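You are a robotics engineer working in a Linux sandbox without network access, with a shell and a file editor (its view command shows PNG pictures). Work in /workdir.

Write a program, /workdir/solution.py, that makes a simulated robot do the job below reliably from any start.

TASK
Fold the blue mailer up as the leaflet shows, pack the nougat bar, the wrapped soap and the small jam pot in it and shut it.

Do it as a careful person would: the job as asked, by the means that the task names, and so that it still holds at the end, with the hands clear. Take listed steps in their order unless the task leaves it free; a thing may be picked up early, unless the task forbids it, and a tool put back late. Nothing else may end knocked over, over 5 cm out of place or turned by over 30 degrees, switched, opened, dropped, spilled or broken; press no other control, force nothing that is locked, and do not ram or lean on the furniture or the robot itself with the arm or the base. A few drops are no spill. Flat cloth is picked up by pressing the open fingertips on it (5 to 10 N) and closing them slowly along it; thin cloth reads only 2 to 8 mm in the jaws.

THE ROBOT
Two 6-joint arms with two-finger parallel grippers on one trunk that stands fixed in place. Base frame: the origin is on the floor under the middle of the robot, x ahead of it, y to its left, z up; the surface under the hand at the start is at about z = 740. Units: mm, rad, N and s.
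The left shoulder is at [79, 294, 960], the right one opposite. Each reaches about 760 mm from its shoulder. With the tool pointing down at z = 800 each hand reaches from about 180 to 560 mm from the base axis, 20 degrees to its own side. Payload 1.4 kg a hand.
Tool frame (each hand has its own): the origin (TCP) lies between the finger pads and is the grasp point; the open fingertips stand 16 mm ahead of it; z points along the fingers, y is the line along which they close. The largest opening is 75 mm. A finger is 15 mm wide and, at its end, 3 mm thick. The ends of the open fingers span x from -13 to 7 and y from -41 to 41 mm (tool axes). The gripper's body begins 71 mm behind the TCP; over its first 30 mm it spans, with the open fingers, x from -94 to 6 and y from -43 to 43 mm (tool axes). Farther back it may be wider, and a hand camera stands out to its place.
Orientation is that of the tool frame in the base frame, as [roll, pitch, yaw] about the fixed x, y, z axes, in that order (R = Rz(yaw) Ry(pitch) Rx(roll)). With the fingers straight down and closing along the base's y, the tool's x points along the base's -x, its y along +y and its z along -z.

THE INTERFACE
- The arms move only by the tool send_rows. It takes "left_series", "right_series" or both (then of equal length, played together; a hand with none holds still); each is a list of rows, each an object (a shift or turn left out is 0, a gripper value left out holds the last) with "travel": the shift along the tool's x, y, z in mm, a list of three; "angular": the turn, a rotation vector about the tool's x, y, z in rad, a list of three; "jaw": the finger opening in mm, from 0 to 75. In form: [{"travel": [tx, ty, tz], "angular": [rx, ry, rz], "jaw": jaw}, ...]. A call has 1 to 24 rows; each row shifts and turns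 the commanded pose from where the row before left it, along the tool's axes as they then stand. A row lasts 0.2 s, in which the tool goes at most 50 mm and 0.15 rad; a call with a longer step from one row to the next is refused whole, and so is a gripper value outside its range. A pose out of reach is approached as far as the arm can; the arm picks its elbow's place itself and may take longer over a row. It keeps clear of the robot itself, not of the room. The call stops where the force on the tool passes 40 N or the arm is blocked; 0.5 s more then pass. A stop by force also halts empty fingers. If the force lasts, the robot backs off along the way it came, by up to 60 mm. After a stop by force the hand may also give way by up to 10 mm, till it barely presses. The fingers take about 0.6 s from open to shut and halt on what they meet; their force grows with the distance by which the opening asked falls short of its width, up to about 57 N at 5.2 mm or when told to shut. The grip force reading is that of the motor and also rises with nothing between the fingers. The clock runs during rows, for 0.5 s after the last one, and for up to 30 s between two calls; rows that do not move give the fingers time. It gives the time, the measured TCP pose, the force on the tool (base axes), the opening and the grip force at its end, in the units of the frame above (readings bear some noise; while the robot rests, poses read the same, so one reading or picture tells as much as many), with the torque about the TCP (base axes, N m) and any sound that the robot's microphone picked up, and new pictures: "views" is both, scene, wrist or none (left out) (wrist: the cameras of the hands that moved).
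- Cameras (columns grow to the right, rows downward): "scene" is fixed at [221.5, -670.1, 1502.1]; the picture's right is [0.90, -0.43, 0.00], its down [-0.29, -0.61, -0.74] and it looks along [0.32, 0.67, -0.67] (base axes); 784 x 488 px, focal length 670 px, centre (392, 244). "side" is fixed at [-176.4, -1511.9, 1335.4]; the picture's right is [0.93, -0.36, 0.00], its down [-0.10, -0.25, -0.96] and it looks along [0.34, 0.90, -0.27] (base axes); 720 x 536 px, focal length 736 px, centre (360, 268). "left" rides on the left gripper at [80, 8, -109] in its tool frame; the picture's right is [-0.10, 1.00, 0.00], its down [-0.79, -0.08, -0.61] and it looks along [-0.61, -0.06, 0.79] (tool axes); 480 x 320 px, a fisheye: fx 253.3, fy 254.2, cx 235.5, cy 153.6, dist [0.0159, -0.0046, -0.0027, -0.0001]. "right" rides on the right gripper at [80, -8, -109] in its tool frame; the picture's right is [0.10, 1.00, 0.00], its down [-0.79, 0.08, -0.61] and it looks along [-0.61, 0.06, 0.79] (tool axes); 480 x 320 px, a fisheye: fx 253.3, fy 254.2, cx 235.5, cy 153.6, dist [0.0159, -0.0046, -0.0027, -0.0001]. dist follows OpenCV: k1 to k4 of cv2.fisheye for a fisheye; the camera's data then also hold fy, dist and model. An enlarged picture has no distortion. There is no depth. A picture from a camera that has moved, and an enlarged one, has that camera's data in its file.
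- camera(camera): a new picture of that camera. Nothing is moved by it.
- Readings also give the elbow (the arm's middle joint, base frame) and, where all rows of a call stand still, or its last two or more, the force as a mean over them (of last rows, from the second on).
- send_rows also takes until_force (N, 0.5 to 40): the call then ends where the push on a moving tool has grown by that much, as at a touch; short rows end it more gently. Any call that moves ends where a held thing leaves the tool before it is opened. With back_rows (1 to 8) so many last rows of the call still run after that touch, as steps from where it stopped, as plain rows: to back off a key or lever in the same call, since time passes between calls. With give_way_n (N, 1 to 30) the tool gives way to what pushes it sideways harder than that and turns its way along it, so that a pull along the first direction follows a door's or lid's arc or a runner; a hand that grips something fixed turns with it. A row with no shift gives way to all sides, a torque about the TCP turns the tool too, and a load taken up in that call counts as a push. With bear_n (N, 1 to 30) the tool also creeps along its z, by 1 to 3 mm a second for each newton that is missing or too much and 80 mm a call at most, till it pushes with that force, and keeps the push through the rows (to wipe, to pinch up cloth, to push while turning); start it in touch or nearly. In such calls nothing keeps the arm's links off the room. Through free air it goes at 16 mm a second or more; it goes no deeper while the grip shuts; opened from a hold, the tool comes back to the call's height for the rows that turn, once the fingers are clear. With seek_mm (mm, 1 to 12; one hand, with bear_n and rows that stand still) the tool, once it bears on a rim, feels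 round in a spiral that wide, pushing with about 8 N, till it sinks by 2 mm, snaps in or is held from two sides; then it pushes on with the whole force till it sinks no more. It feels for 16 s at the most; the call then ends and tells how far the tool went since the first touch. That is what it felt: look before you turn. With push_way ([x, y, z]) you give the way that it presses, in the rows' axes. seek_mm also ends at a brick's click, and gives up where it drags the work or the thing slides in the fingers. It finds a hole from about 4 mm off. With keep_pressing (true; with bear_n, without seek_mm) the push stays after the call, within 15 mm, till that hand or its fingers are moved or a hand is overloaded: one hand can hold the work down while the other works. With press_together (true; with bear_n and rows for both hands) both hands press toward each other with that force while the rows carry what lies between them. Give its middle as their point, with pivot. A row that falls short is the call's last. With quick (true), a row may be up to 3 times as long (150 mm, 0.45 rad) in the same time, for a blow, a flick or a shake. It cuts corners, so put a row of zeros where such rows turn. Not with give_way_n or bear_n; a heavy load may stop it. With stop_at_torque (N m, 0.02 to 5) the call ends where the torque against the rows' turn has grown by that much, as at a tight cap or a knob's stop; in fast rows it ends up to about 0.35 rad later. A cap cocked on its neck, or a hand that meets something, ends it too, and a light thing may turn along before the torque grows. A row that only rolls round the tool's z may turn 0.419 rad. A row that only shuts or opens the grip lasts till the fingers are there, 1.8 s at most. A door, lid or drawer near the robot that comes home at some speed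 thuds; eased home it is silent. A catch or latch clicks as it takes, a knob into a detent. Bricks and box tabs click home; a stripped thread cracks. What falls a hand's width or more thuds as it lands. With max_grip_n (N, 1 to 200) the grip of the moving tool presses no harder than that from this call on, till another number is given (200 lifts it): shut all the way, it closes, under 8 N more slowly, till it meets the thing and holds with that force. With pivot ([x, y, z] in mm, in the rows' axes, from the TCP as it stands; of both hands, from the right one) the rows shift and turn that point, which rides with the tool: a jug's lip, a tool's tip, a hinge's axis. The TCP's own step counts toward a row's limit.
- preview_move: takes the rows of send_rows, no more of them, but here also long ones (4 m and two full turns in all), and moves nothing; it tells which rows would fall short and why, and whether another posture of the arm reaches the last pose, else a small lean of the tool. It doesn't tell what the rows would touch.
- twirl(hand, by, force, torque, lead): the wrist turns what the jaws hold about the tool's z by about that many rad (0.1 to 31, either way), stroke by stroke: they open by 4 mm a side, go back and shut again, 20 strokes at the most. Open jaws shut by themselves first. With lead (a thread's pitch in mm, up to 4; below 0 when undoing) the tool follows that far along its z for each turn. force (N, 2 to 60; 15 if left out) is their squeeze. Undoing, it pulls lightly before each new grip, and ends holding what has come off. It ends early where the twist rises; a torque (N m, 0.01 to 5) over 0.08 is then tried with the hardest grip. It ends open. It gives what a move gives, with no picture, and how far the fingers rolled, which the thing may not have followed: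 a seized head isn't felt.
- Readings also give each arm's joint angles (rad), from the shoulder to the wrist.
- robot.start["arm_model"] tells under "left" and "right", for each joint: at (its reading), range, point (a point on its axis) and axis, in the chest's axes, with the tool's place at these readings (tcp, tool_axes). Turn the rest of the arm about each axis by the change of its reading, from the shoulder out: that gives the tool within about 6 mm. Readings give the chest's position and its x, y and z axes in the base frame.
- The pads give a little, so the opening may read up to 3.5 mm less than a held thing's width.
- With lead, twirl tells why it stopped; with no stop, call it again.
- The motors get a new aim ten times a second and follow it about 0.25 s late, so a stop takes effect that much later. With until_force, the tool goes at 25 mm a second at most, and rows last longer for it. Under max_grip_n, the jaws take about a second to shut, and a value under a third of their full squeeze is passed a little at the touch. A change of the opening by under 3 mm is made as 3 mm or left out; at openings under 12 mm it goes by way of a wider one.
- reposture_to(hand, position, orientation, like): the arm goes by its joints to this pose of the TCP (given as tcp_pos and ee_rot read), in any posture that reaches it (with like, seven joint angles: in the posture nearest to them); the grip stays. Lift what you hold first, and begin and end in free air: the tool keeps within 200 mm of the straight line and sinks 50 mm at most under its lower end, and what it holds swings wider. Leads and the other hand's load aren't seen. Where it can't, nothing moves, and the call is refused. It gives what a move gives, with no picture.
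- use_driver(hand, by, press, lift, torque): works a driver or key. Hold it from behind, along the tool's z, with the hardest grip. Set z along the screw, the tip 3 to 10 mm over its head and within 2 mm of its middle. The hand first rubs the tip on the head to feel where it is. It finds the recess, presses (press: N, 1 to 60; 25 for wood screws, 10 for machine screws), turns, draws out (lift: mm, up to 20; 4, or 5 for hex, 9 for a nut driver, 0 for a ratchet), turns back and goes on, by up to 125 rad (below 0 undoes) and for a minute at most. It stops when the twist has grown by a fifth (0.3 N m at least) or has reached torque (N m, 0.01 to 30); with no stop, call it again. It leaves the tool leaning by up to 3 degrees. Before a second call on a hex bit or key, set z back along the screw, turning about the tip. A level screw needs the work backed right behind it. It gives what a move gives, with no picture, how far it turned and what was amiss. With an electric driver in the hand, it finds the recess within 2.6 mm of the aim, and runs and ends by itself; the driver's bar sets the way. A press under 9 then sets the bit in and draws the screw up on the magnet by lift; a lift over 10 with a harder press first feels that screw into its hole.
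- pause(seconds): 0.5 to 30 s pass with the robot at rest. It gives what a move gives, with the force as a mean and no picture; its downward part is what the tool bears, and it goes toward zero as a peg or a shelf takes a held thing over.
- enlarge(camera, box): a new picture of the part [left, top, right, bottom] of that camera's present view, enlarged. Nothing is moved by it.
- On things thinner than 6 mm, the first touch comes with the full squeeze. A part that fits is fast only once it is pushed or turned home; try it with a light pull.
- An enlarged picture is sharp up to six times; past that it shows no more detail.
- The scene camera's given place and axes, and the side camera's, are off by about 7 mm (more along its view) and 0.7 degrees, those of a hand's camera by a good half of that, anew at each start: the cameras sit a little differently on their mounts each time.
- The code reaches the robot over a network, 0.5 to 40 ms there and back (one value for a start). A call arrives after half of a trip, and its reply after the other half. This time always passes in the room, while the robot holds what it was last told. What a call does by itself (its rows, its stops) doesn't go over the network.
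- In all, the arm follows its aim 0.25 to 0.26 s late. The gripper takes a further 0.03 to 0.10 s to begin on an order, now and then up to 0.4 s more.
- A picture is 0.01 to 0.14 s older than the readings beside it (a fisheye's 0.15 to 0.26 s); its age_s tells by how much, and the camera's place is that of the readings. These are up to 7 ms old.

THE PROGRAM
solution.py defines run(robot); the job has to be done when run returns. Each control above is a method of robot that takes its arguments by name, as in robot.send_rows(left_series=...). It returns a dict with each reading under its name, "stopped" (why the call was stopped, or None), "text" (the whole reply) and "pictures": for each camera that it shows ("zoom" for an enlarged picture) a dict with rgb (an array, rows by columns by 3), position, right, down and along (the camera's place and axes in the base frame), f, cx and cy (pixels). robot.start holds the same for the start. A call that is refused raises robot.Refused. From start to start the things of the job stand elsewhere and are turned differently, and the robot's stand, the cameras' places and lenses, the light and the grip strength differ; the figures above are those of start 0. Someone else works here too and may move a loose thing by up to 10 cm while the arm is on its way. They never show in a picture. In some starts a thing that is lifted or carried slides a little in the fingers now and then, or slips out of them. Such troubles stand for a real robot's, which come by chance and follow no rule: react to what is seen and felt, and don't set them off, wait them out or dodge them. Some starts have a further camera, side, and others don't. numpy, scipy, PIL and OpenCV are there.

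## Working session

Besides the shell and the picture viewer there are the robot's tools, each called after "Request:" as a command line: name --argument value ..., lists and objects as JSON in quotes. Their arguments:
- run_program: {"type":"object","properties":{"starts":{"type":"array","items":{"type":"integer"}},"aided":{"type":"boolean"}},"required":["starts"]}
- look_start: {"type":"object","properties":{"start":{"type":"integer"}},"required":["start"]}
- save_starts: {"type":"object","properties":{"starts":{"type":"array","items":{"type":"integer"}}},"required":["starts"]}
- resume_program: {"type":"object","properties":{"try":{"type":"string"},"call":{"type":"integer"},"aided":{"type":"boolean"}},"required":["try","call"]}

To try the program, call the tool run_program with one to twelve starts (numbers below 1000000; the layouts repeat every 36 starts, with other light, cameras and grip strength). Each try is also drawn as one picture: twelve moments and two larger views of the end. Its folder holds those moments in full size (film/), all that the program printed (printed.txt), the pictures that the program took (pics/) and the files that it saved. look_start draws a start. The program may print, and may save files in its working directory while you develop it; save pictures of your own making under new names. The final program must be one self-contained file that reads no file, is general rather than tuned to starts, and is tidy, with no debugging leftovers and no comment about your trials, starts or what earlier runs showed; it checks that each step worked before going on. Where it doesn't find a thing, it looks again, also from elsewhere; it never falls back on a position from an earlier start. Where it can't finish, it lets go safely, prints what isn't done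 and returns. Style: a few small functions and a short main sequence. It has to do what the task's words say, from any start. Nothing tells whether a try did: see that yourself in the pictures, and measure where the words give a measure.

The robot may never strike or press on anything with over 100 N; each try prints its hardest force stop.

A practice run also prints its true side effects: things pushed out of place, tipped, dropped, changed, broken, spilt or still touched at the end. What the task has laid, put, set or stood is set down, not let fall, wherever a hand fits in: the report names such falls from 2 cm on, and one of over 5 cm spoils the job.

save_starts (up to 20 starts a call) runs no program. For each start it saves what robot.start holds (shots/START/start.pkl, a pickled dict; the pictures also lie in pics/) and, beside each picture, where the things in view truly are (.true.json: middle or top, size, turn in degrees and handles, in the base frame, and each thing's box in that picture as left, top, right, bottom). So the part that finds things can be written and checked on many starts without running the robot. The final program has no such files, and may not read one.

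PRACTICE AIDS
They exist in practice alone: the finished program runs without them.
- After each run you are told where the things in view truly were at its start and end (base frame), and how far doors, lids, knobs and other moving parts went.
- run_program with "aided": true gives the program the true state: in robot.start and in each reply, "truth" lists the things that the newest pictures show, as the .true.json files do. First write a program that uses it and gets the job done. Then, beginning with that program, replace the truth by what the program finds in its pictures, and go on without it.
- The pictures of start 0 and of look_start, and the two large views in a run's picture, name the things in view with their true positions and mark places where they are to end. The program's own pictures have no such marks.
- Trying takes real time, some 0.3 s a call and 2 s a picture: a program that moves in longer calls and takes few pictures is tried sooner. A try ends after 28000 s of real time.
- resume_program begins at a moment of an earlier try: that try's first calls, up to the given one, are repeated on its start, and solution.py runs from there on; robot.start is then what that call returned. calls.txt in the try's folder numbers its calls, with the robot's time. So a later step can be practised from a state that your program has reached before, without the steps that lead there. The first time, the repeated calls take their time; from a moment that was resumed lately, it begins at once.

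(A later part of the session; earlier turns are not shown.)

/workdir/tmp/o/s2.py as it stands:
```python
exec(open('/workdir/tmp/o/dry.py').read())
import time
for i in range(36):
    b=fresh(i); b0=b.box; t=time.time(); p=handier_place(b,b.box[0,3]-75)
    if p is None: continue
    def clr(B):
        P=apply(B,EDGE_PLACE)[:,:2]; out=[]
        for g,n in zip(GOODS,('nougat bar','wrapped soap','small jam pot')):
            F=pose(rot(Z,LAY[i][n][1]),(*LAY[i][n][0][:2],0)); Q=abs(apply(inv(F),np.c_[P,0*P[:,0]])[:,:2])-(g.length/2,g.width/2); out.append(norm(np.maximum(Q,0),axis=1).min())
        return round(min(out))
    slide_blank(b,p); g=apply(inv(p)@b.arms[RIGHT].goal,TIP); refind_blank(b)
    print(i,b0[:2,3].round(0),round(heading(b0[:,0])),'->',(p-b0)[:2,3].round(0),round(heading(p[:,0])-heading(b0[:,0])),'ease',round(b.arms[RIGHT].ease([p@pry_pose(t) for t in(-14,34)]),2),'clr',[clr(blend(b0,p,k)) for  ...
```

```bash
cd /workdir; cat src/d_*.py
```

```text
# ---------------------------------------------------------------- front and back walls

PINCH_V = -25
FORK_LEAN = 14
FINGER = np.array([(x, s * y, z) for z, y, xs in ((16, 3, (5, -8)), (5, 4.5, (6, -17)), (-5, 6, (6.5, -25)),
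                                                  (-15, 7.5, (7, -34)), (-25, 9, (8, -45)), (-37, 13, (9, -60)))
                   for x in xs for s in (1, -1)], float)


def up(height):
    return shift(z=height)


def sweep(start, end, step):
    return np.linspace(start, end, int(abs(end - start) / step) + 2)[1:]


def shut(bot, hand, **how):
    """Closes the fingers where they are and gives the opening."""
    grip = bot.aim(hand)
    bot.move(hand, up(1) @ grip, up(.5) @ grip, grip, jaw=0, **how)
    return bot.opening(hand)


def pry_pose(tilt, opening=72, back=0):
    """One fingertip on the base just inside the front crease, the other beyond the front wall's edge."""
    return tool_at(rot(V, tilt) @ facing(-Z, -V), (-47 - back, PINCH_V, CARD / 2), fingertip(-1, opening))


def fork(rest, angle, extra=0):
    """One finger under the edge of the front wall, which rested at rest and is now at angle; gives the opening too."""
    def edge(angle):
        return apply(panel('front', front=angle), (-117.7, PINCH_V, -CARD / 2))

    depth = (edge(rest)[2] - .75) / cos(FORK_LEAN)
    width = depth * cos(FORK_LEAN + angle) / sin(FORK_LEAN + angle) + CARD + extra
    return tool_at(rot(V, -FORK_LEAN) @ facing(-Z, -V), edge(angle), fingertip(1, width) - depth * Z), width, depth


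def handier_place(bot, least_x):
    """A pose near the blank's own where its front wall is easier to reach, away from the goods and the leaflet."""
    def ease(box):
        return bot.arms[RIGHT].ease([box @ goal for goal in goals], least_elbow=.95)

    goals = pry_pose(-14), pry_pose(34), shift(-7) @ fork(20, 20, 8)[0]
    old, best = apply(bot.box, EDGE_PLACE), (ease(bot.box), None)
    changes = [(x, y, turn) for x in range(-60, 41, 20) for y in range(0, -181, -30) for turn in range(0, -41, -10)]
    if best[0] > .03:
        return None
    for x, y, turn in sorted(changes, key=lambda change: norm(vec(*change) * (1, .7, 4))):
        moved = shift(x, y) @ bot.box @ pose(rot(Z, turn))
        new = apply(moved, EDGE_PLACE)
        left_edge = np.where(abs(new[:, :1] - old[:, 0]) < 25, old[:, 1], -70).max(1)
        if (best[0] < .13 and new[:, 0].max() < max(old[:, 0].max() + 10, 600) and moved[0, 3] > least_x
                and (new[:, 1] < left_edge + 3).all()):
            best = max(best, (ease(moved), moved), key=lambda pair: pair[0])
    return best[1]


def slide_blank(bot, place):
    """Slides the blank there under both fingertips; pressed on a side flap, it turns with them."""
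    arm, change = bot.arms[RIGHT], place @ inv(bot.box)
    spots = [apply(bot.box, (0, v, CARD / 2)) for v in (-190, -125, -40, 30)]
    start = max((tool_at(leaning(arm.bearing(spot), lean), spot) for spot in spots for lean in (5, 20)),
                key=lambda start: min(.15, arm.ease([start, change @ start])))
    way = (inv(place) @ (change @ start - start))[:3, 3]
    bot.go(RIGHT, up(60) @ start, up(5) @ start, jaw=56)
    bot.go(RIGHT, start, step=2, push=-9 * Z)
    bot.box = place
    bot.go(RIGHT, change @ start, step=8, turn=3, push=4.5 * way / norm(way) - 9 * Z)
    bot.go(RIGHT, up(50) @ change @ start, step=12)


def refind_blank(bot):
    """Looks for the blank from high above its last known place."""
    arm, above = bot.arms[RIGHT], bot.box[:3, 3] + 160 * Z
    bot.go(RIGHT, max((tool_at(leaning(arm.bearing(above), lean), above) for lean in (10, 25, 40)),
                      key=lambda goal: min(.15, arm.ease([goal]))), jaw=72)
    found = find_blank([bot.photograph(RIGHT)], heading(bot.box[:, 0]) + np.arange(-48, 49, 3))
    bot.box = bot.box if found is None else found
    bot.look(RIGHT, {'front': 8})


def hover_at_front(bot, least_x):
    """Comes over the front wall and looks until the blank is found right under the hand and in easy reach."""
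    for _ in range(6):
        place, before = handier_place(bot, least_x), bot.box
        if place is not None:
            slide_blank(bot, place)
        else:
            bot.move(RIGHT, up(45) @ pry_pose(-2), jaw=72)
            if bot.look(RIGHT, {'front': 8}) and norm(twist(inv(before) @ bot.box)) < 20:
                return
        refind_blank(bot)
    raise Stuck('the front wall could not be reached')


def pry_front(bot, press):
    """Holds the base down with one finger while the other catches the front wall's edge and tips it up."""
    bot.move(RIGHT, up(4) @ pry_pose(-2), jaw=72)
    bot.move(RIGHT, pry_pose(-2), step=2, push=-8 * Z)
    bot.move(RIGHT, *[pry_pose(-2)] * 3, push=-press * Z)
    bot.move(RIGHT, *[pry_pose(-2, back=-k) for k in (.2, .4, .6)], jaw=0, max_grip_n=10, push=-press * Z)
    width = bot.opening(RIGHT)
    bot.move(RIGHT, *[pry_pose(tilt, width, 36 - width / 2) for tilt in sweep(0, 32, 4)], push=(2 - press) * Z)
    bot.go(RIGHT, jaw=75, push=(2 - press) * Z, max_grip_n=200)
    bot.folds['front'] = bot.folds.get('front', 0) * .6 + 12


def front_grip(angle, height, v=PINCH_V, skew=0):
    """The fingers on both faces of the front wall, with their tips so high above its crease."""
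    return panel('front', front=angle) @ tool_at(rot(Z, skew) @ facing(U, -V), (-56.5 - height, v, 0))


def pinch_front(bot):
    """Gets one finger under the half-raised front wall and lifts it upright between both."""
    def lift(angles, **how):
        bot.move(RIGHT, *[fork(rest, angle)[0] for angle in angles], **how)

    rest = bot.folds['front']
    start, width, depth = fork(rest, rest, 8)
    bot.move(RIGHT, shift(-7, 0, 30) @ start, shift(-7, 0, 1) @ start, jaw=min(75, width))
    bot.move(RIGHT, fork(rest, rest, 4)[0], step=4)
    lift(np.linspace(rest, rest + 3, 5), jaw=0, max_grip_n=12, push=-5 * Z)
    lift(sweep(rest + 3, rest + 13, 3), push=-5 * Z)
    lift(sweep(rest + 13, 90 - FORK_LEAN, 6), jaw=0, max_grip_n=200, push=-6 * Z)
    bot.move(RIGHT, front_grip(88, 63 - depth), push=-4 * Z)
    bot.folds['front'] = 87
    if 1.5 < bot.opening(RIGHT) < 4.5 and bot.look(RIGHT, {'front': 2}):
        u, v, _ = apply(inv(bot.box @ panel('front', **bot.folds)) @ bot.measured(RIGHT), TIP)
        return -56.5 - u, v
    bot.go(RIGHT, jaw=50)
    bot.folds['front'] = rest


def take_front_wall(bot):
    """Ends with the front wall upright in the right hand; gives the grip's height and place along it."""
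    press, least_x = 25, bot.box[0, 3] - 75
    for _ in range(12):
        try:
            hover_at_front(bot, least_x)
            if bot.folds['front'] < 17:
                pry_front(bot, press)
            elif grip := pinch_front(bot):
                return grip
        except Blocked:
            press = max(19, press - 2)
            bot.go(RIGHT, jaw=75, max_grip_n=200)
            bot.go(RIGHT, up(25) @ bot.arms[RIGHT].goal)
    raise Stuck('the front wall could not be raised')


def crease_walls(bot, grip):
    """Hangs the blank from its front wall; the left hand takes a back ear and overbends both walls."""
    hinge = pose(rot(Z, 20) @ rot(U, 35), (300, -80, 980)) @ shift(56.5)
    bot.move(RIGHT, up(60) @ front_grip(85, *grip), up(220) @ front_grip(62, *grip),
             inv(bot.box) @ hinge @ front_grip(62, *grip), step=25, turn=6)
    hanging = 28
    bot.box = hinge @ about(-56.5 * U, V, 62 - hanging)

    def ear_grip(v=100):
        return tool_at(facing(-V, -U), (88, v, 0))

    bot.move(LEFT, ear_grip(200), jaw=70)
    bot.move(LEFT, ear_grip(), step=25)
    if not 1.3 < shut(bot, LEFT) < 4.5:
        raise Stuck('the back ear was not caught')

    def bent(front, back=0, v=100):
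        return about(-56.5 * U, V, hanging - front) @ panel('back', back=back) @ ear_grip(v)

    bot.move(LEFT, *map(bent, sweep(hanging, 148, 7)))
    bot.move(LEFT, *map(bent, sweep(148, 15, 7)))
    bot.move(LEFT, *[bent(15, angle) for angle in sweep(0, 160, 7)])
    bot.robot.pause(seconds=4)
    bot.move(LEFT, *[bent(15, angle) for angle in sweep(160, 80, 7)], bent(28, 70))
    bot.go(LEFT, jaw=60)
    bot.move(LEFT, bent(28, 70, 190))
    bot.park(LEFT)


def regrasp_front(bot, angle):
    """Takes the leaning front wall near its right end; tells whether it is in the fingers."""
    bot.move(RIGHT, front_grip(angle, 100, -55, 25))
    if not bot.look(RIGHT, {'front': 5, 'back': 8, 'lid': 4}, slack=10):
        return False
    bot.move(RIGHT, *[front_grip(angle, height, -55, 25) for height in (80, 50, 33)], jaw=44, step=20)
    bot.move(RIGHT, *[front_grip(angle + more, 33, -55, 25) for more in (1, 3, 5, 7)], jaw=0)
    if 1.3 < bot.opening(RIGHT) < 4.5:
        return True
    bot.go(RIGHT, jaw=44)
    return False


def lay_down(bot, grip, place):
    """Sets the blank down there and holds it by the upright front wall, clear of the left ears."""
    bot.box = place
    bot.move(RIGHT, up(150) @ front_grip(62, *grip), up(40) @ front_grip(70, *grip), up(2) @ front_grip(88, *grip),
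             step=20)
    bot.move(RIGHT, front_grip(75, *grip), front_grip(62, *grip), jaw=36)
    bot.folds = {'front': 58, 'back': 66}
    if not any(regrasp_front(bot, angle) for angle in (62, 60, 66)):
        raise Stuck('the front wall was not caught again')
    bot.move(RIGHT, front_grip(90, 33, -55, 25), push=-4 * Z)
    bot.box, bot.folds['front'] = place, 90
    bot.move(RIGHT, front_grip(90, 33, -55, 25), step=15, push=-10 * Z)


# ---------------------------------------------------------------- ears

def rod(side, azimuth, pitch):
    """The tool's axes with the shut fingers reaching in from that side, turned by azimuth toward the lid."""
    return facing(vec(sin(azimuth) * cos(pitch), -side * cos(azimuth) * cos(pitch), -sin(pitch)),
                  vec(-cos(azimuth), -side * sin(azimuth), 0))


def front_ear_path(side):
    """The shut fingers sweep the front ear round until it nearly lies on the front wall."""
    axes = facing(vec(.18, -.84 if side > 0 else .36, -1), side * V)
    wall, path = panel('front', front=90), []
    finger = (FINGER - TIP) @ axes.T @ wall[:3, :3]
    finger = finger[finger[:, 0] > -22]
    for angle in (-25, 0, 20, 40, 60, 80, 100, 120, 135, 150, 160, 168, 174):
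        normal = vec(0, -side * sin(angle), cos(angle))
        touch = vec(-91.5, side * (89.9 + 38 * cos(angle)), 38 * sin(angle)) - normal * CARD / 2
        path.append(tool_at(axes, apply(wall, touch - finger[(finger @ normal).argmax()] * (0, 1, 1))))
    return path


def back_ear_path(side, wall):
    way = ((0, -22, 172), (0, -16, 124), (.05, 2, 127), (.2, 20, 122), (.5, 34, 106), (.75, 37, 86), (.9, 29, 64),
           (1, 18, 55), (1, 10, 52), (1, 5, 52))
    return [tool_at(rod(side, 25 + 21 * part, 32 + 8 * part), apply(panel('back', back=wall), (80.5, side * v, off)))
            for part, off, v in way]


def fold_ears(bot, hand):
    """Overbends both ears of the hand's side so that they stay turned in."""
    side = SIDE[hand]
    front, back = front_ear_path(side), back_ear_path(side, bot.folds['back'])
    walls = {'back': 4, 'lid': 3}
    bot.move(hand, shift(0, side * 40, 90) @ front[0], jaw=0)
    bot.look(hand, walls)
    bot.move(hand, shift(0, side * 10, 30) @ front[0], front[0])
    bot.move(hand, *front[1:-3], step=15)
    bot.move(hand, *front[-3:], shift(-2) @ front[-1], push=-4.5 * U)
    bot.move(hand, front[-5], front[-7], shift(0, side * 20, 70) @ front[-7])
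    bot.folds[hand + ' front ear'] = 87
    bot.move(hand, shift(-30, side * 40, 90) @ back[0])
    bot.look(hand, {**walls, hand + ' front ear': 5})
    back = back_ear_path(side, bot.folds['back'] - 2 * (side > 0))
    bot.move(hand, *back[:2])
    bot.move(hand, *back[2:], step=15)
    bot.move(hand, back[-3], shift(-10, side * 10, 70) @ back[-3])
    bot.folds[hand + ' back ear'] = 87


def stroke_back_wall(bot):
    """A stroke along the top of the left back ear pulls the back wall up; it springs back only a little."""
    start, *stroke = [tool_at(rod(1, 20, 12), (u, 73, z)) for u, z in ((38, 63), (30, 61), (20, 57), (12, 53))]
    bot.move(LEFT, shift(0, 10, 43) @ start, up(33) @ start)
    bot.move(LEFT, start, step=12, push=-6 * Z)
    bot.move(LEFT, *stroke, step=6, push=-8 * Z)
    bot.move(LEFT, up(15) @ stroke[-1], up(45) @ stroke[-1], shift(-20, 80, 75) @ stroke[-1])
    bot.folds['back'] = 76


def astride_axes(side, tilt, lean):
    return rot(U, -side * tilt) @ rot(V, -lean) @ facing(-Z, -U)


def at_ears(side, u, v, height):
    return tool_at(astride_axes(side, 0, 38), (u, side * v, height))


def right_walls(bot):
    """Takes the right ears and turns the back and front walls upright, against the hold of the left double wall."""
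    def grip(wall, angle):
        way, u = (1, 20) if wall == 'back' else (-1, -11)
        return about(way * 56.5 * U, way * V, 90 - angle) @ at_ears(-1, u, 89.9, 26)

    presses, hover = {wall: [12, 15, 19, 19, 22, 22] for wall in ('back', 'front')}, shift(-45, -15, 60) @ grip('back', 88)
    while all(presses.values()):
        bot.move(RIGHT, hover, jaw=30)
        bot.look(RIGHT, {'front': 8, 'back': 8, 'lid': 3, 'right back ear': 4}, slack=3)
        wall = min(presses, key=bot.folds.get)
        angle = bot.folds[wall]
        if angle > 85:
            bot.move(RIGHT, shift(0, -75, 10) @ hover)
            return
        bot.move(RIGHT, shift(-15, 0, 45) @ grip(wall, angle), grip(wall, angle), step=20)
        shut(bot, RIGHT)
        bot.go(LEFT, jaw=0, max_grip_n=12)
        bot.move(RIGHT, *[grip(wall, 88)] * 3, turn=2.5, push=-presses[wall].pop(0) * Z)
        bot.go(LEFT, jaw=0, max_grip_n=200)
        bot.folds[wall] = 87
        bot.move(RIGHT, grip(wall, 88), grip(wall, 88), shift(-15, 0, 45) @ grip(wall, 88), jaw=30)
    raise Stuck('the walls would not stay upright')


# ---------------------------------------------------------------- side walls

def astride(side, height, opening=9):
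    """One finger on each face of the side wall."""
    return tool_at(astride_axes(side, 0, 30), (-8, side * (94.5 - opening / 2), height))


def caliper(side, fold, low=32):
    """One fingertip backs the upright outer wall, the other holds the inner wall at that fold."""
    along = np.interp(fold, (90, 150), (45, 51))
    inner = (vec(93.3 - 6.8 * sin(fold / 2), 61 + 6.8 * cos(fold / 2)) + along * vec(-sin(fold), cos(fold))
             + CARD / 2 * vec(cos(fold), sin(fold)))
    span = vec(94.6, low) - inner
    v, z = inner + span / 2
    return tool_at(astride_axes(side, -heading(span), 30), (-8, side * v, z)), norm(span)


def raise_side(bot, hand, lift):
    """The other hand lifts this side of the box and lowers its flap onto the fingers, which push it up and over."""
    side, holder = SIDE[hand], OTHER[hand]
    (over, width), hold = caliper(side, 70), bot.aim(holder)

    def finger(v, z, opening=0):
        return tool_at(over[:3, :3], (-8, side * v, z), fingertip(-side, opening))

    pokes = [(7, 190, 100)] + [(u, v, 24) for u in (20, -8) for v in (125, 85, 85, 125)]
    bot.move(hand, *[at_ears(side, *poke) for poke in pokes], jaw=0)
    bot.move(hand, finger(255, 135))
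    bot.move(holder, lift @ hold, step=15)
    bot.move(hand, finger(260, 55), finger(185, 57))
    bot.move(holder, *[blend(hold, lift @ hold, part) for part in (.7, .45, .25, .12, .05)])
    bot.move(holder, hold, hold, hold, push=-8 * Z)
    bot.folds.update({hand + ' outer': 28, hand + ' top': 5, hand + ' inner': 5})
    bot.move(hand, finger(152, 88), finger(120, 98, width / 2), finger(95, 106, width), jaw=(0, width / 2, width), step=20)
    bot.move(hand, finger(72, 105, width), finger(56, 94, width), over, step=15)
    rolls, widths = zip(*[caliper(side, fold, np.interp(fold, (90, 150), (32, 13))) for fold in (90, 105, 120, 135, 148)])
    bot.move(hand, *rolls, jaw=widths)
    bot.folds.update({f'{hand} {name}': 90 for name in ('front ear', 'back ear', 'outer', 'top', 'inner')})


def squeeze_side(bot, hand):
    """Squeezes the rolled inner wall flat on the ears, which clamps them."""
    side, widths = SIDE[hand], (38, 32, 25, 18, 11)
    bot.move(hand, *[astride(side, 9 + k, width - 2) for k, width in enumerate(widths)], jaw=widths, max_grip_n=200)
    bot.move(hand, *[astride(side, height) for height in (13.5, 14, 14.5)], jaw=0)
    if not 6.5 < bot.opening(hand) < 11:
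        raise Stuck(f'the {hand} wall did not roll over')


def press_tabs(bot, hand):
    """Leans the hand till its palm lies on the double wall and sinks with a light grip till both tabs have clicked."""
    def palm(height, u=36):
        return tool_at(astride_axes(side, 0, 47), (u, side * 90, height))

    def creep(height, **how):
        if bot.clicks < 2:
            bot.move(hand, *[up(height * k / 4) @ bot.aim(hand) for k in range(1, 5)], **how)

    def sink(step, lowest, most, **how):
        while bot.clicks < 2 and apply(bot.aim(hand), TIP)[2] > lowest and bot.reply[hand + '_contact_force'][2] < most:
            creep(-step, **how)

    side = SIDE[hand]
    if bot.clicks >= 2:
        return
    bot.move(hand, astride(side, 16), astride(side, 20), palm(30, 0), palm(30, 42), palm(26), jaw=13, step=10, turn=4)
    for grip in 9, 12, 6, 9:
        if bot.clicks < 2:
            bot.move(hand, palm(14), jaw=12, step=4, max_grip_n=200)
            sink(2.5, 3, 14)
            creep(2, jaw=0, max_grip_n=grip)
            sink(1.5, -9, 27, jaw=0, max_grip_n=grip)
            bot.move(hand, palm(14), palm(20), palm(26), jaw=14, max_grip_n=200)
    if not bot.clicks:
        raise Stuck(f'the tabs of the {hand} wall did not click')
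    bot.move(hand, astride(side, 26), jaw=18, turn=5)


def hold_side(bot, hand):
    side = SIDE[hand]
    bot.move(hand, *[astride(side, height) for height in (80, 78, 50, 26)], jaw=26)
    bot.move(hand, *[astride(side, height) for height in (25, 24.5, 24)], jaw=0)
    if not 6.5 < bot.opening(hand) < 11:
        raise Stuck(f'the {hand} wall was not caught')


def release_side(bot, hand, away):
    grip = bot.aim(hand)
    bot.move(hand, up(1) @ grip, up(2) @ grip, up(3) @ grip, shift(-10, 0, 70) @ grip, shift(*away) @ grip, jaw=28)


def release_front(bot):
    grip = bot.aim(RIGHT)
    bot.go(RIGHT, jaw=40)
    bot.move(RIGHT, grip @ up(-50), shift(0, -60, 40) @ grip @ up(-50))


def carry(bot, hand, place, height=6):
    """The hand that holds the box takes it there."""
    grip = bot.aim(hand)
    bot.move(hand, up(height) @ grip, inv(bot.box) @ place @ up(height) @ grip, step=25, turn=5)
    bot.box = place
    bot.move(hand, grip, push=-6 * Z)


def fold_tray(bot):
    """Steps 2 to 5 of the leaflet. The left wall clamps the ears until the right one is locked."""
    x = 395 + np.clip(bot.box[0, 3] - 450, 0, 15)
    grip = take_front_wall(bot)
    crease_walls(bot, grip)
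    lay_down(bot, grip, on_table(x, -280, -12))
    fold_ears(bot, LEFT)
    bot.move(LEFT, shift(0, 130, 30) @ bot.aim(LEFT))
    carry(bot, RIGHT, on_table(x - 10, -175, -25), 4)
    stroke_back_wall(bot)
    raise_side(bot, LEFT, about(-150 * V, U, 15))
    squeeze_side(bot, LEFT)
    release_front(bot)
    carry(bot, LEFT, on_table(x + 5, -175, -10))
    fold_ears(bot, RIGHT)
    right_walls(bot)
    left_clicks, bot.clicks = bot.clicks, 0
    raise_side(bot, RIGHT, up(25) @ about(93.3 * V, -U, 14))
    squeeze_side(bot, RIGHT)
    press_tabs(bot, RIGHT)
    shut(bot, RIGHT, push=-8 * Z)
    bot.clicks = left_clicks
    press_tabs(bot, LEFT)
    release_side(bot, LEFT, (-20, 120, 130))
    carry(bot, RIGHT, on_table(x, -185, -40))
    release_side(bot, RIGHT, (10, -40, 150))
    bot.park(RIGHT)
```

```bash
cd /workdir; cat src/e_*.py src/f_*.py src/g_*.py
```

```text
# ---------------------------------------------------------------- the goods

Good = namedtuple('Good', 'name length width height tint depth grip_height grip_force slot')
GOODS = (Good('nougat bar', 85, 30, 17, vec(-.10, -.30), 17, 7, 5.5, 0),
         Good('soap', 58, 40, 20, vec(-.31, -.04), 20, 11.5, 14, 44),
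         Good('jam pot', 45, 45, 30, vec(-.06, .22), 6, 15, 14, -46))
WOOD = vec(.25, .44)
HANDY_SPOT = vec(400, 45, TABLE)


def footprint(good):
    if good.length == good.width:
        return np.array([rot(Z, angle) @ U for angle in range(0, 360, 15)]) * good.width / 2
    return np.array([(x * good.length / 2, y * good.width / 2, 0) for x, y in ((1, 1), (-1, 1), (-1, -1), (1, -1))])


def match_good(sight, good, middle, reach, cell, yaws):
    """The score and pose of the best match near middle: the good's tint within its outline, bare wood around."""
    picture, camera = sight
    half, count = int(70 / cell), int(reach / cell)
    colours, seen = plan_view(picture, camera, middle[:2] - cell * (half + count), (2 * (half + count) + 1,) * 2, cell,
                              good.height)
    tint = -np.diff(np.log(colours + 6))
    wood = seen & (norm(tint - WOOD, axis=-1) < .2)
    if wood.mean() < .1:
        return 0, None
    tint -= np.median(tint[wood], 0)
    share = tint @ good.tint / (good.tint @ good.tint)
    alike = np.float32(seen * np.clip(share, 0, 1) * (norm(tint - share[..., None] * good.tint, axis=-1) < .14))
    bare = np.float32(seen & (norm(tint, axis=-1) < .1))
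    eye, matches = camera[:3, 3] - (*middle[:2], TABLE + good.height), []
    for yaw in yaws if good.length > good.width else [0]:
        top = footprint(good) @ rot(Z, yaw).T
        outline = np.r_[top, top + (eye - top) * good.depth / (eye[2] + good.depth)][:, :2]
        shape = np.zeros((2 * half + 1,) * 2, 'f4')
        cv2.fillConvexPoly(shape, cv2.convexHull(np.int32((outline / cell + half) * 16)), 1, shift=4)
        ring = cv2.dilate(shape, np.ones((int(8 / cell) * 2 + 1,) * 2, 'u1')) - shape
        scores = (cv2.matchTemplate(alike, shape / shape.sum() - ring / ring.sum(), cv2.TM_CCORR)
                  * (.4 + .6 * cv2.matchTemplate(bare, ring / ring.sum(), cv2.TM_CCORR)))
        _, score, _, place = cv2.minMaxLoc(scores)
        matches.append((score, *(middle[:2] + cell * (vec(*place) - count)), yaw))
    score, x, y, yaw = max(matches)
    return score, pose(rot(Z, yaw), (x, y, TABLE))


def refine_good(sight, good, place):
    return match_good(sight, good, place[:3, 3], 14, 1, heading(place[:, 0]) + np.arange(-12, 12.1, 1.5))


def find_good(sight, good, middles):
    """The score and pose of the good within some 60 mm of any of these places."""
    score, place = max((match_good(sight, good, middle, 60, 3, np.arange(0, 180, 10)) for middle in middles),
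                       key=lambda match: match[0])
    return refine_good(sight, good, place) if score > 0 else (0, None)


def around(middle, along, across):
    return [middle + (x, y, 0) for x in along for y in across]


def survey_goods(bot, goods, turn):
    """Looks over the table from several places; gives the pose of each good that was found."""
    best = {good.name: (.35, None) for good in goods}
    for x, y, azimuth, lean in (270, 200, -20, 0), (400, 200, -60, 5), (490, 90, -10, 15), (380, 20, -80, 10):
        bot.go(LEFT, tool_at(leaning(azimuth + turn, lean), (x, y, TABLE + 200)), jaw=75, max_grip_n=200)
        sight = bot.photograph(LEFT)
        for good in goods:
            match = find_good(sight, good, around(vec(200, -130, TABLE), range(0, 601, 100), range(0, 501, 100)))
            best[good.name] = max(best[good.name], match, key=lambda match: match[0])
        if min(score for score, _ in best.values()) > .55:
            break
    return {name: place for name, (_, place) in best.items() if place is not None}


def hand_is_clear(bot, goal, others):
    """Whether the open hand keeps off the tray and the other goods at that pose."""
    hull = apply(inv(bot.box) @ goal, [(x, y, z) for x, z in ((-100, -55), (10, -55), (55, -90), (100, -110))
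                                       for y in (-45, 45)])
    tips = apply(goal, [(x, y, 10) for x in (-18, 12) for y in (-36, 36)])
    return (not np.all(abs(hull[:, :2]) < (70, 140), 1).any()
            and not any(np.all(abs(apply(inv(place), tips)[:, :2]) < (good.length / 2, good.width / 2), 1).any()
                        for good, place in others))


def hover_over(goal):
    return up(45) @ goal @ up(-30)


def plan_grasp(bot, good, place, others):
    """A grasp from which the good can be set into its slot: the poses for taking and for leaving it."""
    arm, middle = bot.arms[LEFT], place[:3, 3]
    bearing = arm.bearing(middle)
    turns = (0, -30, 30, -60, 60, -90) if good.length == good.width else [(heading(place[:, 0]) - bearing + 90) % 180 - 90]
    for lean in 32, 27, 37, 22:
        u = 1.6 * (lean - 32)
        ahead = np.clip(8 - u, -(good.length - good.width) / 2, (good.length - good.width) / 2) - 3
        for turn in turns:
            take = pose(rot(Z, bearing + turn), middle) @ tool_at(leaning(0, lean), (-ahead, 0, good.grip_height))
            if arm.ease([hover_over(take), take]) > .1 and hand_is_clear(bot, take, others):
                return take, tool_at(leaning(0, lean), (u, good.slot, good.grip_height + CARD / 2 + .5))


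def plan_drag(bot, good, place, others):
    """For a good that can't be packed as it lies: a grasp, if need be askew and by its near end, and its goal."""
    arm, middle, plans = bot.arms[LEFT], place[:3, 3], []
    bearing, homeward = arm.bearing(middle), arm.bearing(HANDY_SPOT)
    for axis, depth, width in (0, good.length, good.width), (1, good.width, good.length):
        angle = (heading(place[:, axis]) - bearing + 90) % 180 - 90 if depth != width else 0
        bites = (25, 18, 13) if depth != width else (depth / 2 + 7,)
        for most, bite, lean in product((90, 45, 30, 20, 12), bites, (-15, -5, 10, 25, 37, 42, 47, 51, 54)):
            turn, tip = np.clip(angle, -most, most), vec(bite - depth / 2, 0, .45 * good.height)
            roll = np.clip(1.5 * (angle - turn), -20, 20)
            start = tool_at(leaning(bearing + turn, lean, roll=roll), middle + rot(Z, bearing + angle) @ tip)
            end = tool_at(leaning(homeward, lean, roll=roll), HANDY_SPOT + rot(Z, homeward) @ tip)
            cost = abs(angle - turn) / 10 + (25 - bite) / 6 + abs(lean - 25) / 30 + max(0, lean - 47) / 5
            if width < 60 and (most == 90 or abs(angle) > most) and hand_is_clear(bot, start, others):
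                plans.append((cost, start, end))
    return next((plan for _, *plan in sorted(plans, key=lambda plan: plan[0])
                 if arm.ease(plan[:1]) > .03 and arm.ease([hover_over(plan[0]), *plan]) > .03), None)


def see_again(bot, good, place):
    """The good's pose from a close look, or None if it is gone; a weaker match will do where it was seen before."""
    sight = bot.photograph(LEFT)
    near_score, near = refine_good(sight, good, place)
    score, found = find_good(sight, good, around(place[:3, 3], (0, -70, 70), (0, -70, 70)))
    return near if near_score > max(.25, score - .15) else found if score > .42 else None


def stayed(before, after):
    return abs(after[:2, 3] - before[:2, 3]).max() < 12 and abs(after[:, 0] @ before[:, 1]) < sin(10)


def drag(bot, good, start, end):
    """Takes hold of the good and slides it over the table."""
    bot.go(LEFT, up(20) @ start @ up(-15), start, jaw=75, step=10)
    bot.go(LEFT, *[up(k / 5) @ start for k in range(7)], jaw=0, max_grip_n=good.grip_force)
    if bot.opening(LEFT) > 12:
        bot.go(LEFT, up(2) @ end, step=15, turn=3)
    bot.go(LEFT, jaw=75)
    bot.go(LEFT, hover_over(bot.arms[LEFT].goal), step=15, max_grip_n=200)


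def pack(bot, good, take, leave):
    """Takes the good, carries it low to the tray and sets it down in its slot; tells whether it got there."""
    def holding():
        return bot.opening(LEFT) > 12

    beside = shift(-30, 175 - good.slot) @ leave
    bot.go(LEFT, up(25) @ take @ up(-10), take, jaw=min(75, good.width + 22), step=15)
    bot.go(LEFT, *[up(k / 10) @ take for k in range(7)], jaw=0, max_grip_n=good.grip_force)
    for goal, step in (up(28) @ take @ up(-10), 10), (bot.box @ up(36) @ beside, 25), (bot.box @ up(80) @ beside, 25):
        bot.go(LEFT, goal, step=step, turn=6)
        if not holding():
            return False
    bot.look(LEFT, {'lid': 2})
    bot.move(LEFT, shift(-8, 0, 80) @ leave, step=20)
    held = holding()
    bot.move(LEFT, up(8) @ leave, step=12)
    bot.move(LEFT, leave, leave, step=3)
    bot.move(LEFT, leave, leave, leave, up(10) @ leave, jaw=bot.opening(LEFT) + 7, step=5)
    bot.move(LEFT, up(60) @ leave, shift(-20, 0, 100) @ leave, up(120) @ beside, step=25)
    return held


def pack_goods(bot):
    """Packs the goods, those first that can be taken as they lie."""
    left, places = list(GOODS), {}
    for attempt in range(16):
        if any(good.name not in places for good in left):
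            places.update(survey_goods(bot, [good for good in left if good.name not in places], attempt % 3 * 12))
        known = sorted(((good, places[good.name]) for good in left if good.name in places),
                       key=lambda pair: norm(pair[1][:3, 3] - bot.arms[LEFT].points[0]))
        if not known:
            continue

        def plan(planner, good, place):
            return planner(bot, good, place, [pair for pair in known if pair[0] is not good])

        planner, good, place, poses = next(((planner, *pair, poses) for planner in (plan_grasp, plan_drag) for pair in known
                                            if (poses := plan(planner, *pair))), [None] * 4)
        if not poses:
            places.clear()
            continue
        bot.go(LEFT, hover_over(poses[0]), jaw=75, max_grip_n=200)
        del places[good.name]
        now = see_again(bot, good, place)
        if now is not None and not stayed(place, now):
            places[good.name] = now
        elif now is not None and planner is plan_drag:
            drag(bot, good, *(plan(planner, good, now) or poses))
        elif now is not None and pack(bot, good, *(plan(planner, good, now) or poses)):
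            left = [other for other in left if other is not good]
        if not left:
            return
    raise Stuck('not packed: ' + ', '.join(good.name for good in left))


# ---------------------------------------------------------------- the lid

def wing_path(side):
    """One finger backs the lid while the other sweeps the wing round; gives poses and openings."""
    pitch, height = (15, 35) if side > 0 else (35, 45)
    lid, axes = panel('lid', back=90), rot(Z, -side * pitch) @ facing(-side * V, -U)
    way = ((-22, 150, 30), (-14, 114, 30), (20, 114, 44), (37, 104, 56), (40, 87, 58), (33, 68, 50), (21, 55, 36),
           (10, 49, 20), (4, 48, 9))
    return ([lid @ tool_at(axes, (117.7 + height, side * v, off), fingertip(np.sign(axes[2, 1]), width))
             for off, v, width in way], [width for *_, width in way])


def leave_wing(bot, hand):
    path, widths = wing_path(SIDE[hand])
    bot.move(hand, *path[-2:3:-1], shift(0, SIDE[hand] * 45) @ path[4], shift(0, SIDE[hand] * 70, 70) @ path[4],
             jaw=widths[-2:3:-1] + [widths[4]] * 2)
    bot.folds[hand + ' wing'] = 97


def squeeze_wing(bot, hand):
    """Overbends the wing so that it stays turned in; ends with wing and lid between the fingers."""
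    path, widths = wing_path(SIDE[hand])
    for _ in range(3):
        bot.move(hand, shift(-20, SIDE[hand] * 40, 50) @ path[0], jaw=widths[0], max_grip_n=200)
        bot.look(hand, {'lid': 2})
        bot.move(hand, path[0])
        bot.move(hand, *path[1:], jaw=widths[1:], step=15)
        if 4.3 < shut(bot, hand) < 9:
            bot.folds[hand + ' wing'] = 172
            return
        bot.move(hand, path[-1], path[-2], shift(0, SIDE[hand] * 110) @ path[-2], jaw=24, step=15)
    raise Stuck(f'the {hand} wing was not folded')


def on_tuck(lid, tuck, along, slant, width=None):
    """The near fingertip on the tuck flap and, unless the width is given, the far one on the lid."""
    frames = panel_frames({'back': 90, 'lid': lid, 'tuck': tuck})
    touch = apply(inv(frames['lid']) @ frames['tuck'], (227.5 + along, -20, -CARD / 2))
    width = width or (touch[2] + CARD / 2) / cos(slant)
    return frames['lid'] @ tool_at(rot(V, slant) @ facing(-U, -V), touch, fingertip(1, width)), width


def on_lid(lid, along, slant, width):
    return panel('lid', back=90, lid=lid) @ tool_at(rot(V, slant) @ facing(-U, -V), (117.7 + along, -20, -CARD / 2),
                                                    fingertip(-1, width))


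def fold_tuck(bot):
    """While the left hand holds the lid, the right pushes the tuck flap over and keeps it between its fingers."""
    start = on_tuck(0, -20, 40, -15, 46)[0]
    bot.move(RIGHT, shift(0, -110) @ start, start, jaw=46)
    for way, towards, force in ((((0, 43, -15), (20, 43, -15), (40, 43, -15)), 25, 7),
                                (((55, 43, -12), (70, 42, -10)), 60, 7), (((85, 39, -7), (100, 35, -3)), 90, 7)):
        bot.move(RIGHT, *[on_tuck(0, *stage, 46)[0] for stage in way], step=10,
                 push=-force * vec(cos(towards), 0, sin(towards)))
    held, width = on_tuck(0, 118, 33, 0)
    bot.move(RIGHT, on_tuck(0, 110, 34, 0, 38)[0], held, jaw=(38, width), push=-5 * Z)


def lower_lid(bot):
    """Brings the lid down with the tuck flap bent in, lets the flap go inside the front wall and presses home."""
    for way, push in ((((12, 10, 34), (25, 24, 36), (40, 39, 36)), -5 * Z), (((52, 40, 36), (59, 40, 36), (65, 40, 36)), (1, 0, -5))):
        poses, widths = zip(*[on_tuck(lid, 120, along, slant) for lid, slant, along in way])
        bot.move(RIGHT, *poses, jaw=widths, step=10, push=push, max_grip_n=10)
    way = (68, 55, 52), (74, 66, 62), (82, 75, 70), (90, 85, 70)
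    bot.move(RIGHT, *[on_lid(lid, 65, slant, width) for lid, slant, width in way], jaw=[w for *_, w in way], step=6,
             push=-7 * Z, max_grip_n=200)
    bot.folds.update({'lid': 88, 'tuck': 90})


def check_lid(bot):
    """Looks at the lid from the side, and presses it harder if it stands up."""
    home = on_lid(90, 65, 85, 70)
    for force in 12, 18, None:
        bot.move(RIGHT, up(70) @ home, tool_at(leaning(90, 10), (0, -150, 135)), step=20)
        if bot.look(RIGHT, {'lid': 8}) and bot.folds['lid'] > 82:
            return
        if force:
            bot.move(RIGHT, up(70) @ home, up(25) @ home)
            bot.move(RIGHT, home, home, step=5, push=-force * Z)
    raise Stuck('the lid is not seen to stay down')


def shut_mailer(bot):
    """Steps 6 and 7 of the leaflet."""
    bot.park(LEFT)
    bot.move(RIGHT, shift(-20, -20) @ astride(-1, 130), jaw=26)
    bot.look(RIGHT, {'lid': 2})
    hold_side(bot, RIGHT)
    carry(bot, RIGHT, on_table(bot.box[0, 3], -80, 0))
    squeeze_wing(bot, LEFT)
    release_side(bot, RIGHT, (-10, -90, 100))
    bot.go(LEFT, push=-8 * Z)
    squeeze_wing(bot, RIGHT)
    leave_wing(bot, RIGHT)
    fold_tuck(bot)
    leave_wing(bot, LEFT)
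    lower_lid(bot)
    check_lid(bot)


# ---------------------------------------------------------------- the job

def let_go(bot):
    """Opens both hands where they are, draws them out along the fingers and parks them."""
    for hand, arm in bot.arms.items():
        with suppress(Blocked):
            bot.go(hand, arm.goal, up(1) @ arm.goal, up(2) @ arm.goal, up(40) @ arm.goal @ up(-40),
                   jaw=min(75, bot.opening(hand) + 28), max_grip_n=200)
    for hand, arm in bot.arms.items():
        with suppress(Blocked):
            bot.go(hand, shift(0, 30 * SIDE[hand], max(0, TABLE + 170 - arm.goal[2, 3])) @ arm.goal)
            bot.park(hand)


def run(robot):
    bot = Bot(robot)
    steps = [(calibrate, 'finding the mailer'), (fold_tray, 'folding it'), (pack_goods, 'packing the goods'),
             (shut_mailer, 'shutting the lid')]
    try:
        while steps:
            steps[0][0](bot)
            steps.pop(0)
        print('The mailer is folded, packed and shut.')
    except (Stuck, robot.Refused) as trouble:
        print(f'Stopped: {trouble}. Not done:', ', '.join(name for _, name in steps))
    let_go(bot)
```

```bash
cd /workdir; cat dev/hooks.py; cat dev/mk.sh; cat tmp/s2.py; cat tmp/s3.py; cat tmp/d4.py
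```

```text
# ======================= dev hooks
import pickle,sys,traceback
np.set_printoptions(precision=1,suppress=True,linewidth=200)
LOG=open('log.txt','w'); DEV={'n':0,'k':0,'truth':{}}
def log(*a): print(*a,file=LOG,flush=True)
def _short(n): return ''.join(w[0] for w in n.split()[2:])
def truth(r):
    for t in r.get('truth',[]):
        DEV['truth'][t['name']]=t
        if t['name'] in('nougat bar','wrapped soap','small jam pot') and not DEV.get('packing'):
            o=DEV.setdefault('at',{}).setdefault(t['name'],t['centre'])
            if norm(np.subtract(o,t['centre']))>3: log('   MOVED',DEV['n'],t['name'],o,t['centre']); DEV['at'][t['name']]=t['centre']
    T=r.get('truth',[])
    return ' '.join(f"{_short(t['name'])}={t['now']:.{DEV.get('digits',0)}f}" for t in T if 'now' in t and abs(t['now'])>3.5 and (not 87.5<t['now']<92 or t['name'].endswith(DEV.get('always',('back wall','front wall')))))+' '+' '.join(f"[{t['centre'][0]:.0f},{t['centre'][1]:.0f},{t['centre'][2]-741:.0f}] y{(t['yaw']+270)%360-180:.0f} t{t['tilt']}" for t in T if t['name']=='blue mailer')
class Counter:
    def __init__(s,r): s.r=r; s.start=r.start; s.Refused=r.Refused
    def __getattr__(s,k):
        def f(**kw):
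            DEV['n']+=1; r=getattr(s.r,k)(**kw); DEV['last']=r
            if k=='send_rows':
                x=[l for l in r['text'].split('\n') if any(w in l for w in('heard','stopped','out of reach'))]
                if x: log('   TEXT',DEV['n'],' | '.join(x)[:150])
            return r
        return f
def _caller():
    f=sys._getframe(2)
    while f.f_code.co_name in("move","go","park","shut","sink","creep","<listcomp>"): f=f.f_back
    return f.f_code.co_name
_go=Bot.go
def go(s,h,*g,**k):
    try: _go(s,h,*g,**k)
    finally:
        Bi=inv(s.box); G=s.arms[h].goal; r=s.reply; I=lambda v:','.join(f'{x:.0f}' for x in v)
        log(DEV['n'],h[0],f"{r['clock']:.0f}",_caller(),'to',I(apply(Bi@G,TIP)),'e',I(Bi[:3,:3]@(apply(s.measured(h),TIP)-apply(G,TIP))),'F',I(Bi[:3,:3]@r[h+'_contact_force']),'w',r[h+'_grip_width'],f"g{r[h+'_gripper_force']:.0f}",'|',(_things() if DEV.get('packing') and _caller() in('pack','drag','pack_goods') else truth(r)))
Bot.go=go
_photo=Bot.photograph
def photograph(s,h): DEV['pic']=_photo(s,h); return DEV['pic']
Bot.photograph=photograph
def overlay(pic,view,folds,k=2):
    im=cv2.resize(pic['rgb'][...,::-1],None,fx=k,fy=k,interpolation=cv2.INTER_CUBIC); im=np.uint8(255*(im/255)**.75)
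    P,seen=visible_edges(pic,view,folds)
    for u,v in project(pic,view,on_panels(folds,EDGE_PANEL[seen],P[seen]))*k: cv2.circle(im,(int(u),int(v)),1,(0,255,0),-1)
    return im
_fit=fit_mailer
def fit_mailer(*a,**k):
    r=_fit(*a,**k); DEV.setdefault('fits',[]).append(r[0]); return r
_look=Bot.look
def look(s,h,loose={},*a,**k):
    box,folds=s.box,dict(s.folds); DEV['fits']=[]; ok=_look(s,h,loose,*a,**k); pic,cam=DEV['pic']; DEV['k']+=1; T=DEV['last'].get('truth',[])
    cv2.imwrite(f"s{DEV['k']:03d}.png",overlay(pic,inv(s.box)@cam,s.folds)); pickle.dump((pic,cam,box,folds,loose,a,k,T),open(f"look{DEV['k']:03d}.pkl",'wb'))
    tr={t['name'][12:].replace(' wall','').replace('lid wing','wing').replace(' flap',''):t['now'] for t in T if 'now' in t}
    log('  LOOK',DEV['k'],h[0],_caller(),f"n={max(DEV['fits'])}/{visible_edges(pic,inv(s.box)@cam,s.folds)[1].sum()}",'d',twist(inv(box)@s.box).round(0),f'box {s.box[0,3]:.0f},{s.box[1,3]:.0f},{heading(s.box[:,0]):.1f}',' '.join(f"{_short('a b '+n)}={s.folds.get(n,0):.1f}({tr.get(n,'?')})" for n in loose),'|',truth(DEV['last']).split('[')[-1] if T else '')
    return ok
Bot.look=look
_solve=solve_flaws
def solve_flaws(b,sights): r=_solve(b,sights); log('  cal',len(sights),round(r.max(initial=0),1)); return r
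def save(b,name,**extra):
    pickle.dump(({h:a.__dict__ for h,a in b.arms.items()},{k:v for k,v in b.__dict__.items() if k not in('robot','reply','arms')},DEV['n'],extra),open(name+'.pkl','wb')); log('SAVED',name,'at call',DEV['n'])
def load(robot,path):
    A,rest,DEV['n'],extra=pickle.load(open('/workdir/runs/'+path+'.pkl','rb')); b=Bot.__new__(Bot); b.__dict__.update(rest); b.robot=Counter(robot); b.reply=robot.start; b.arms={}; b.extra=extra
    for h,d in A.items(): b.arms[h]=Arm.__new__(Arm); b.arms[h].adrift=False; b.arms[h].__dict__.update(d)
    return b
def snap(b,cam='side',half=170,at=(0,0,60)):
    cams=DEV.setdefault('cams',{})
    if cam not in cams:
        try: cams[cam]=b.robot.camera(camera=cam)['pictures'][cam]
        except Exception: DEV['n']-=1; return snap(b,'scene',half,at)
    c=cams[cam]; P=apply(b.box,at); u,v=project(c,camera_pose(c),P); k=half*c['f']/norm(P-c['position']); H,W=c['rgb'].shape[:2]
    r=b.robot.enlarge(camera=cam,box=[max(0,int(u-k*W/H)),max(0,int(v-k)),min(W,int(u+k*W/H)),min(H,int(v+k))])
    DEV['k']+=1; cv2.imwrite(f"s{DEV['k']:03d}.png",r['pictures']['zoom']['rgb'][...,::-1]); log('   SNAP',DEV['k'],truth(r))
def _stage(name):
    f=globals()[name]
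    def g(b,*a,**k):
        if name.startswith(('pack','drag','shut','fold_tuck','lower')): DEV['packing']=1
        save(b,'_'.join([name]+[x for x in a if isinstance(x,str)]).replace(' ','_')+(a[0].name[:4] if a and isinstance(a[0],Good) else ''),args=[tuple(x) if isinstance(x,Good) else x for x in a])
        try: return f(b,*a,**k)
        except Exception as e:
            if not getattr(e,'seen',0): e.seen=1; log('FAIL',repr(e) if isinstance(e,Stuck) else traceback.format_exc())
            raise
    globals()[name]=g
for _n in('take_front_wall','crease_walls','lay_down','fold_ears','stroke_back_wall','right_walls','drag','raise_side','press_tabs','pack_goods','pack','shut_mailer','fold_tuck','lower_lid'):
    if _n in globals(): _stage(_n)
def _things(): return ' '.join(f"{t['name'].split()[-1]}[{t['centre'][0]:.0f},{t['centre'][1]:.0f},{t['centre'][2]-740:.0f}]y{t.get('yaw',0):.0f}t{t.get('tilt',0)}" for t in DEV['last'].get('truth',[]) if t['name'] in('nougat bar','wrapped soap','small jam pot'))
_fg=find_good
def find_good(sight,good,middles):
    r=_fg(sight,good,middles); log('  GOOD',good.name,f'{r[0]:.2f}',None if r[1] is None else (r[1][:2,3].round(0),round(heading(r[1][:,0]))),'|',_things()); return r
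_let_go=let_go
def let_go(b):
    log('END',_things()); snap(b,'scene',190); snap(b); _let_go(b)
_run=run
def whole(robot):
    try: _run(Counter(robot))
    except Exception: log('CRASH',traceback.format_exc())
cd /workdir; cat src/[a-g]_*.py dev/hooks.py - > solution.py
exec(open('/workdir/dev/dry.py').read())
import time
for i in range(36):
    b=fresh(i); b0=b.box; t=time.time(); p=handier_place(b,b.box[0,3]-75)
    if p is None: continue
    def clr(B):
        P=apply(B,EDGE_PLACE)[:,:2]; out=[]
        for g,n in zip(GOODS,('nougat bar','wrapped soap','small jam pot')):
            F=pose(rot(Z,LAY[i][n][1]),(*LAY[i][n][0][:2],0)); Q=abs(apply(inv(F),np.c_[P,0*P[:,0]])[:,:2])-(g.length/2,g.width/2); out.append(norm(np.maximum(Q,0),axis=1).min())
        return round(min(out))
    slide_blank(b,p); g=apply(inv(p)@b.arms[RIGHT].goal,TIP); refind_blank(b)
    print(i,b0[:2,3].round(0),round(heading(b0[:,0])),'->',(p-b0)[:2,3].round(0),round(heading(p[:,0])-heading(b0[:,0])),'ease',round(b.arms[RIGHT].ease([p@pry_pose(t) for t in(-14,34)]),2),'clr',[clr(blend(b0,p,k)) for k in(0,.3,.6,1)],'spot',g.round(0),bad(.1),round(time.time()-t))
exec(open('/workdir/dev/dry.py').read())
for i in 0,1,2,3,9,14,18,32,33,34:
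    b=fresh(i); a=b.arms[RIGHT]
    st=fork(20,20,8)[0]
    print(i,b.box[:2,3].round(0),round(heading(b.box[:,0])),[round(trunk_room(b.box@g)) for g in (pry_pose(-14),pry_pose(34),pry_pose(32,56,8),shift(-7)@st,st,fork(20,50)[0],fork(20,76)[0],front_grip(88,42))],[round(a.ease([b.box@g],.95),2) for g in(pry_pose(-14),pry_pose(34),st)])
exec(open('/workdir/dev/dry.py').read())
import time
N={'nougat bar':'nougat bar','soap':'wrapped soap','jam pot':'small jam pot'}
Bot.photograph=lambda s,h:None
_drag,_pack=drag,pack
def drag(b,g,s,e):
    _drag(b,g,s,e); P=TRUE[g.name]; a=b.arms[LEFT]; TRUE[g.name]=e@inv(s)@P; TRUE[g.name]=pose(rot(Z,heading(TRUE[g.name][:,0])),(*TRUE[g.name][:2,3],TABLE))
    q=apply(inv(P)@s,TIP); OUT.append('DRAG '+g.name[:4]+f' lean{np.degrees(np.arccos(-s[2,2])):.0f} at{q[0]:.0f},{q[1]:.0f} m{(heading((inv(P)@s)[:,1])+45)%90-45:.0f} cam{(s@a.mount)[2,3]-740:.0f}')
def pack(b,g,t,l): OUT.append(g.name[:4]+f' {np.degrees(np.arccos(-t[2,2])):.0f}'); return _pack(b,g,t,l)
see_again=lambda b,g,p:TRUE[g.name]
def find_good(sight,g,m): return (.7 if len(m)==9 else .5),TRUE[g.name]
for i in map(int,sys.argv[1:] or range(36)):
    t=time.time(); b=fresh(i); b.box=on_table(395,-185,-40); b.folds={'front':89,'back':89,**{f'{h} {n}':90 for h in SIDE for n in('front ear','back ear','outer','top','inner')}}
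    b.move(LEFT,astride(1,150)); b.move(LEFT,astride(1,24)); WORST.clear(); NEAR.clear(); release_side(b,LEFT,(-20,120,130))
    TRUE={g.name:pose(rot(Z,LAY[i][N[g.name]][1]),(*LAY[i][N[g.name]][0][:2],TABLE)) for g in GOODS}; OUT=[]
    try: pack_goods(b)
    except Stuck as e: OUT=OUT[:5]+[str(e)]
    if len(OUT)!=3 or bad(.03) or near(3) or 'not' in OUT[-1]: print(i,OUT,[(k[0],k[1],float(v[0]),v[1]) for k,v in bad(.03)],[(k[1],*v) for k,v in near(3)],round(time.time()-t))
```

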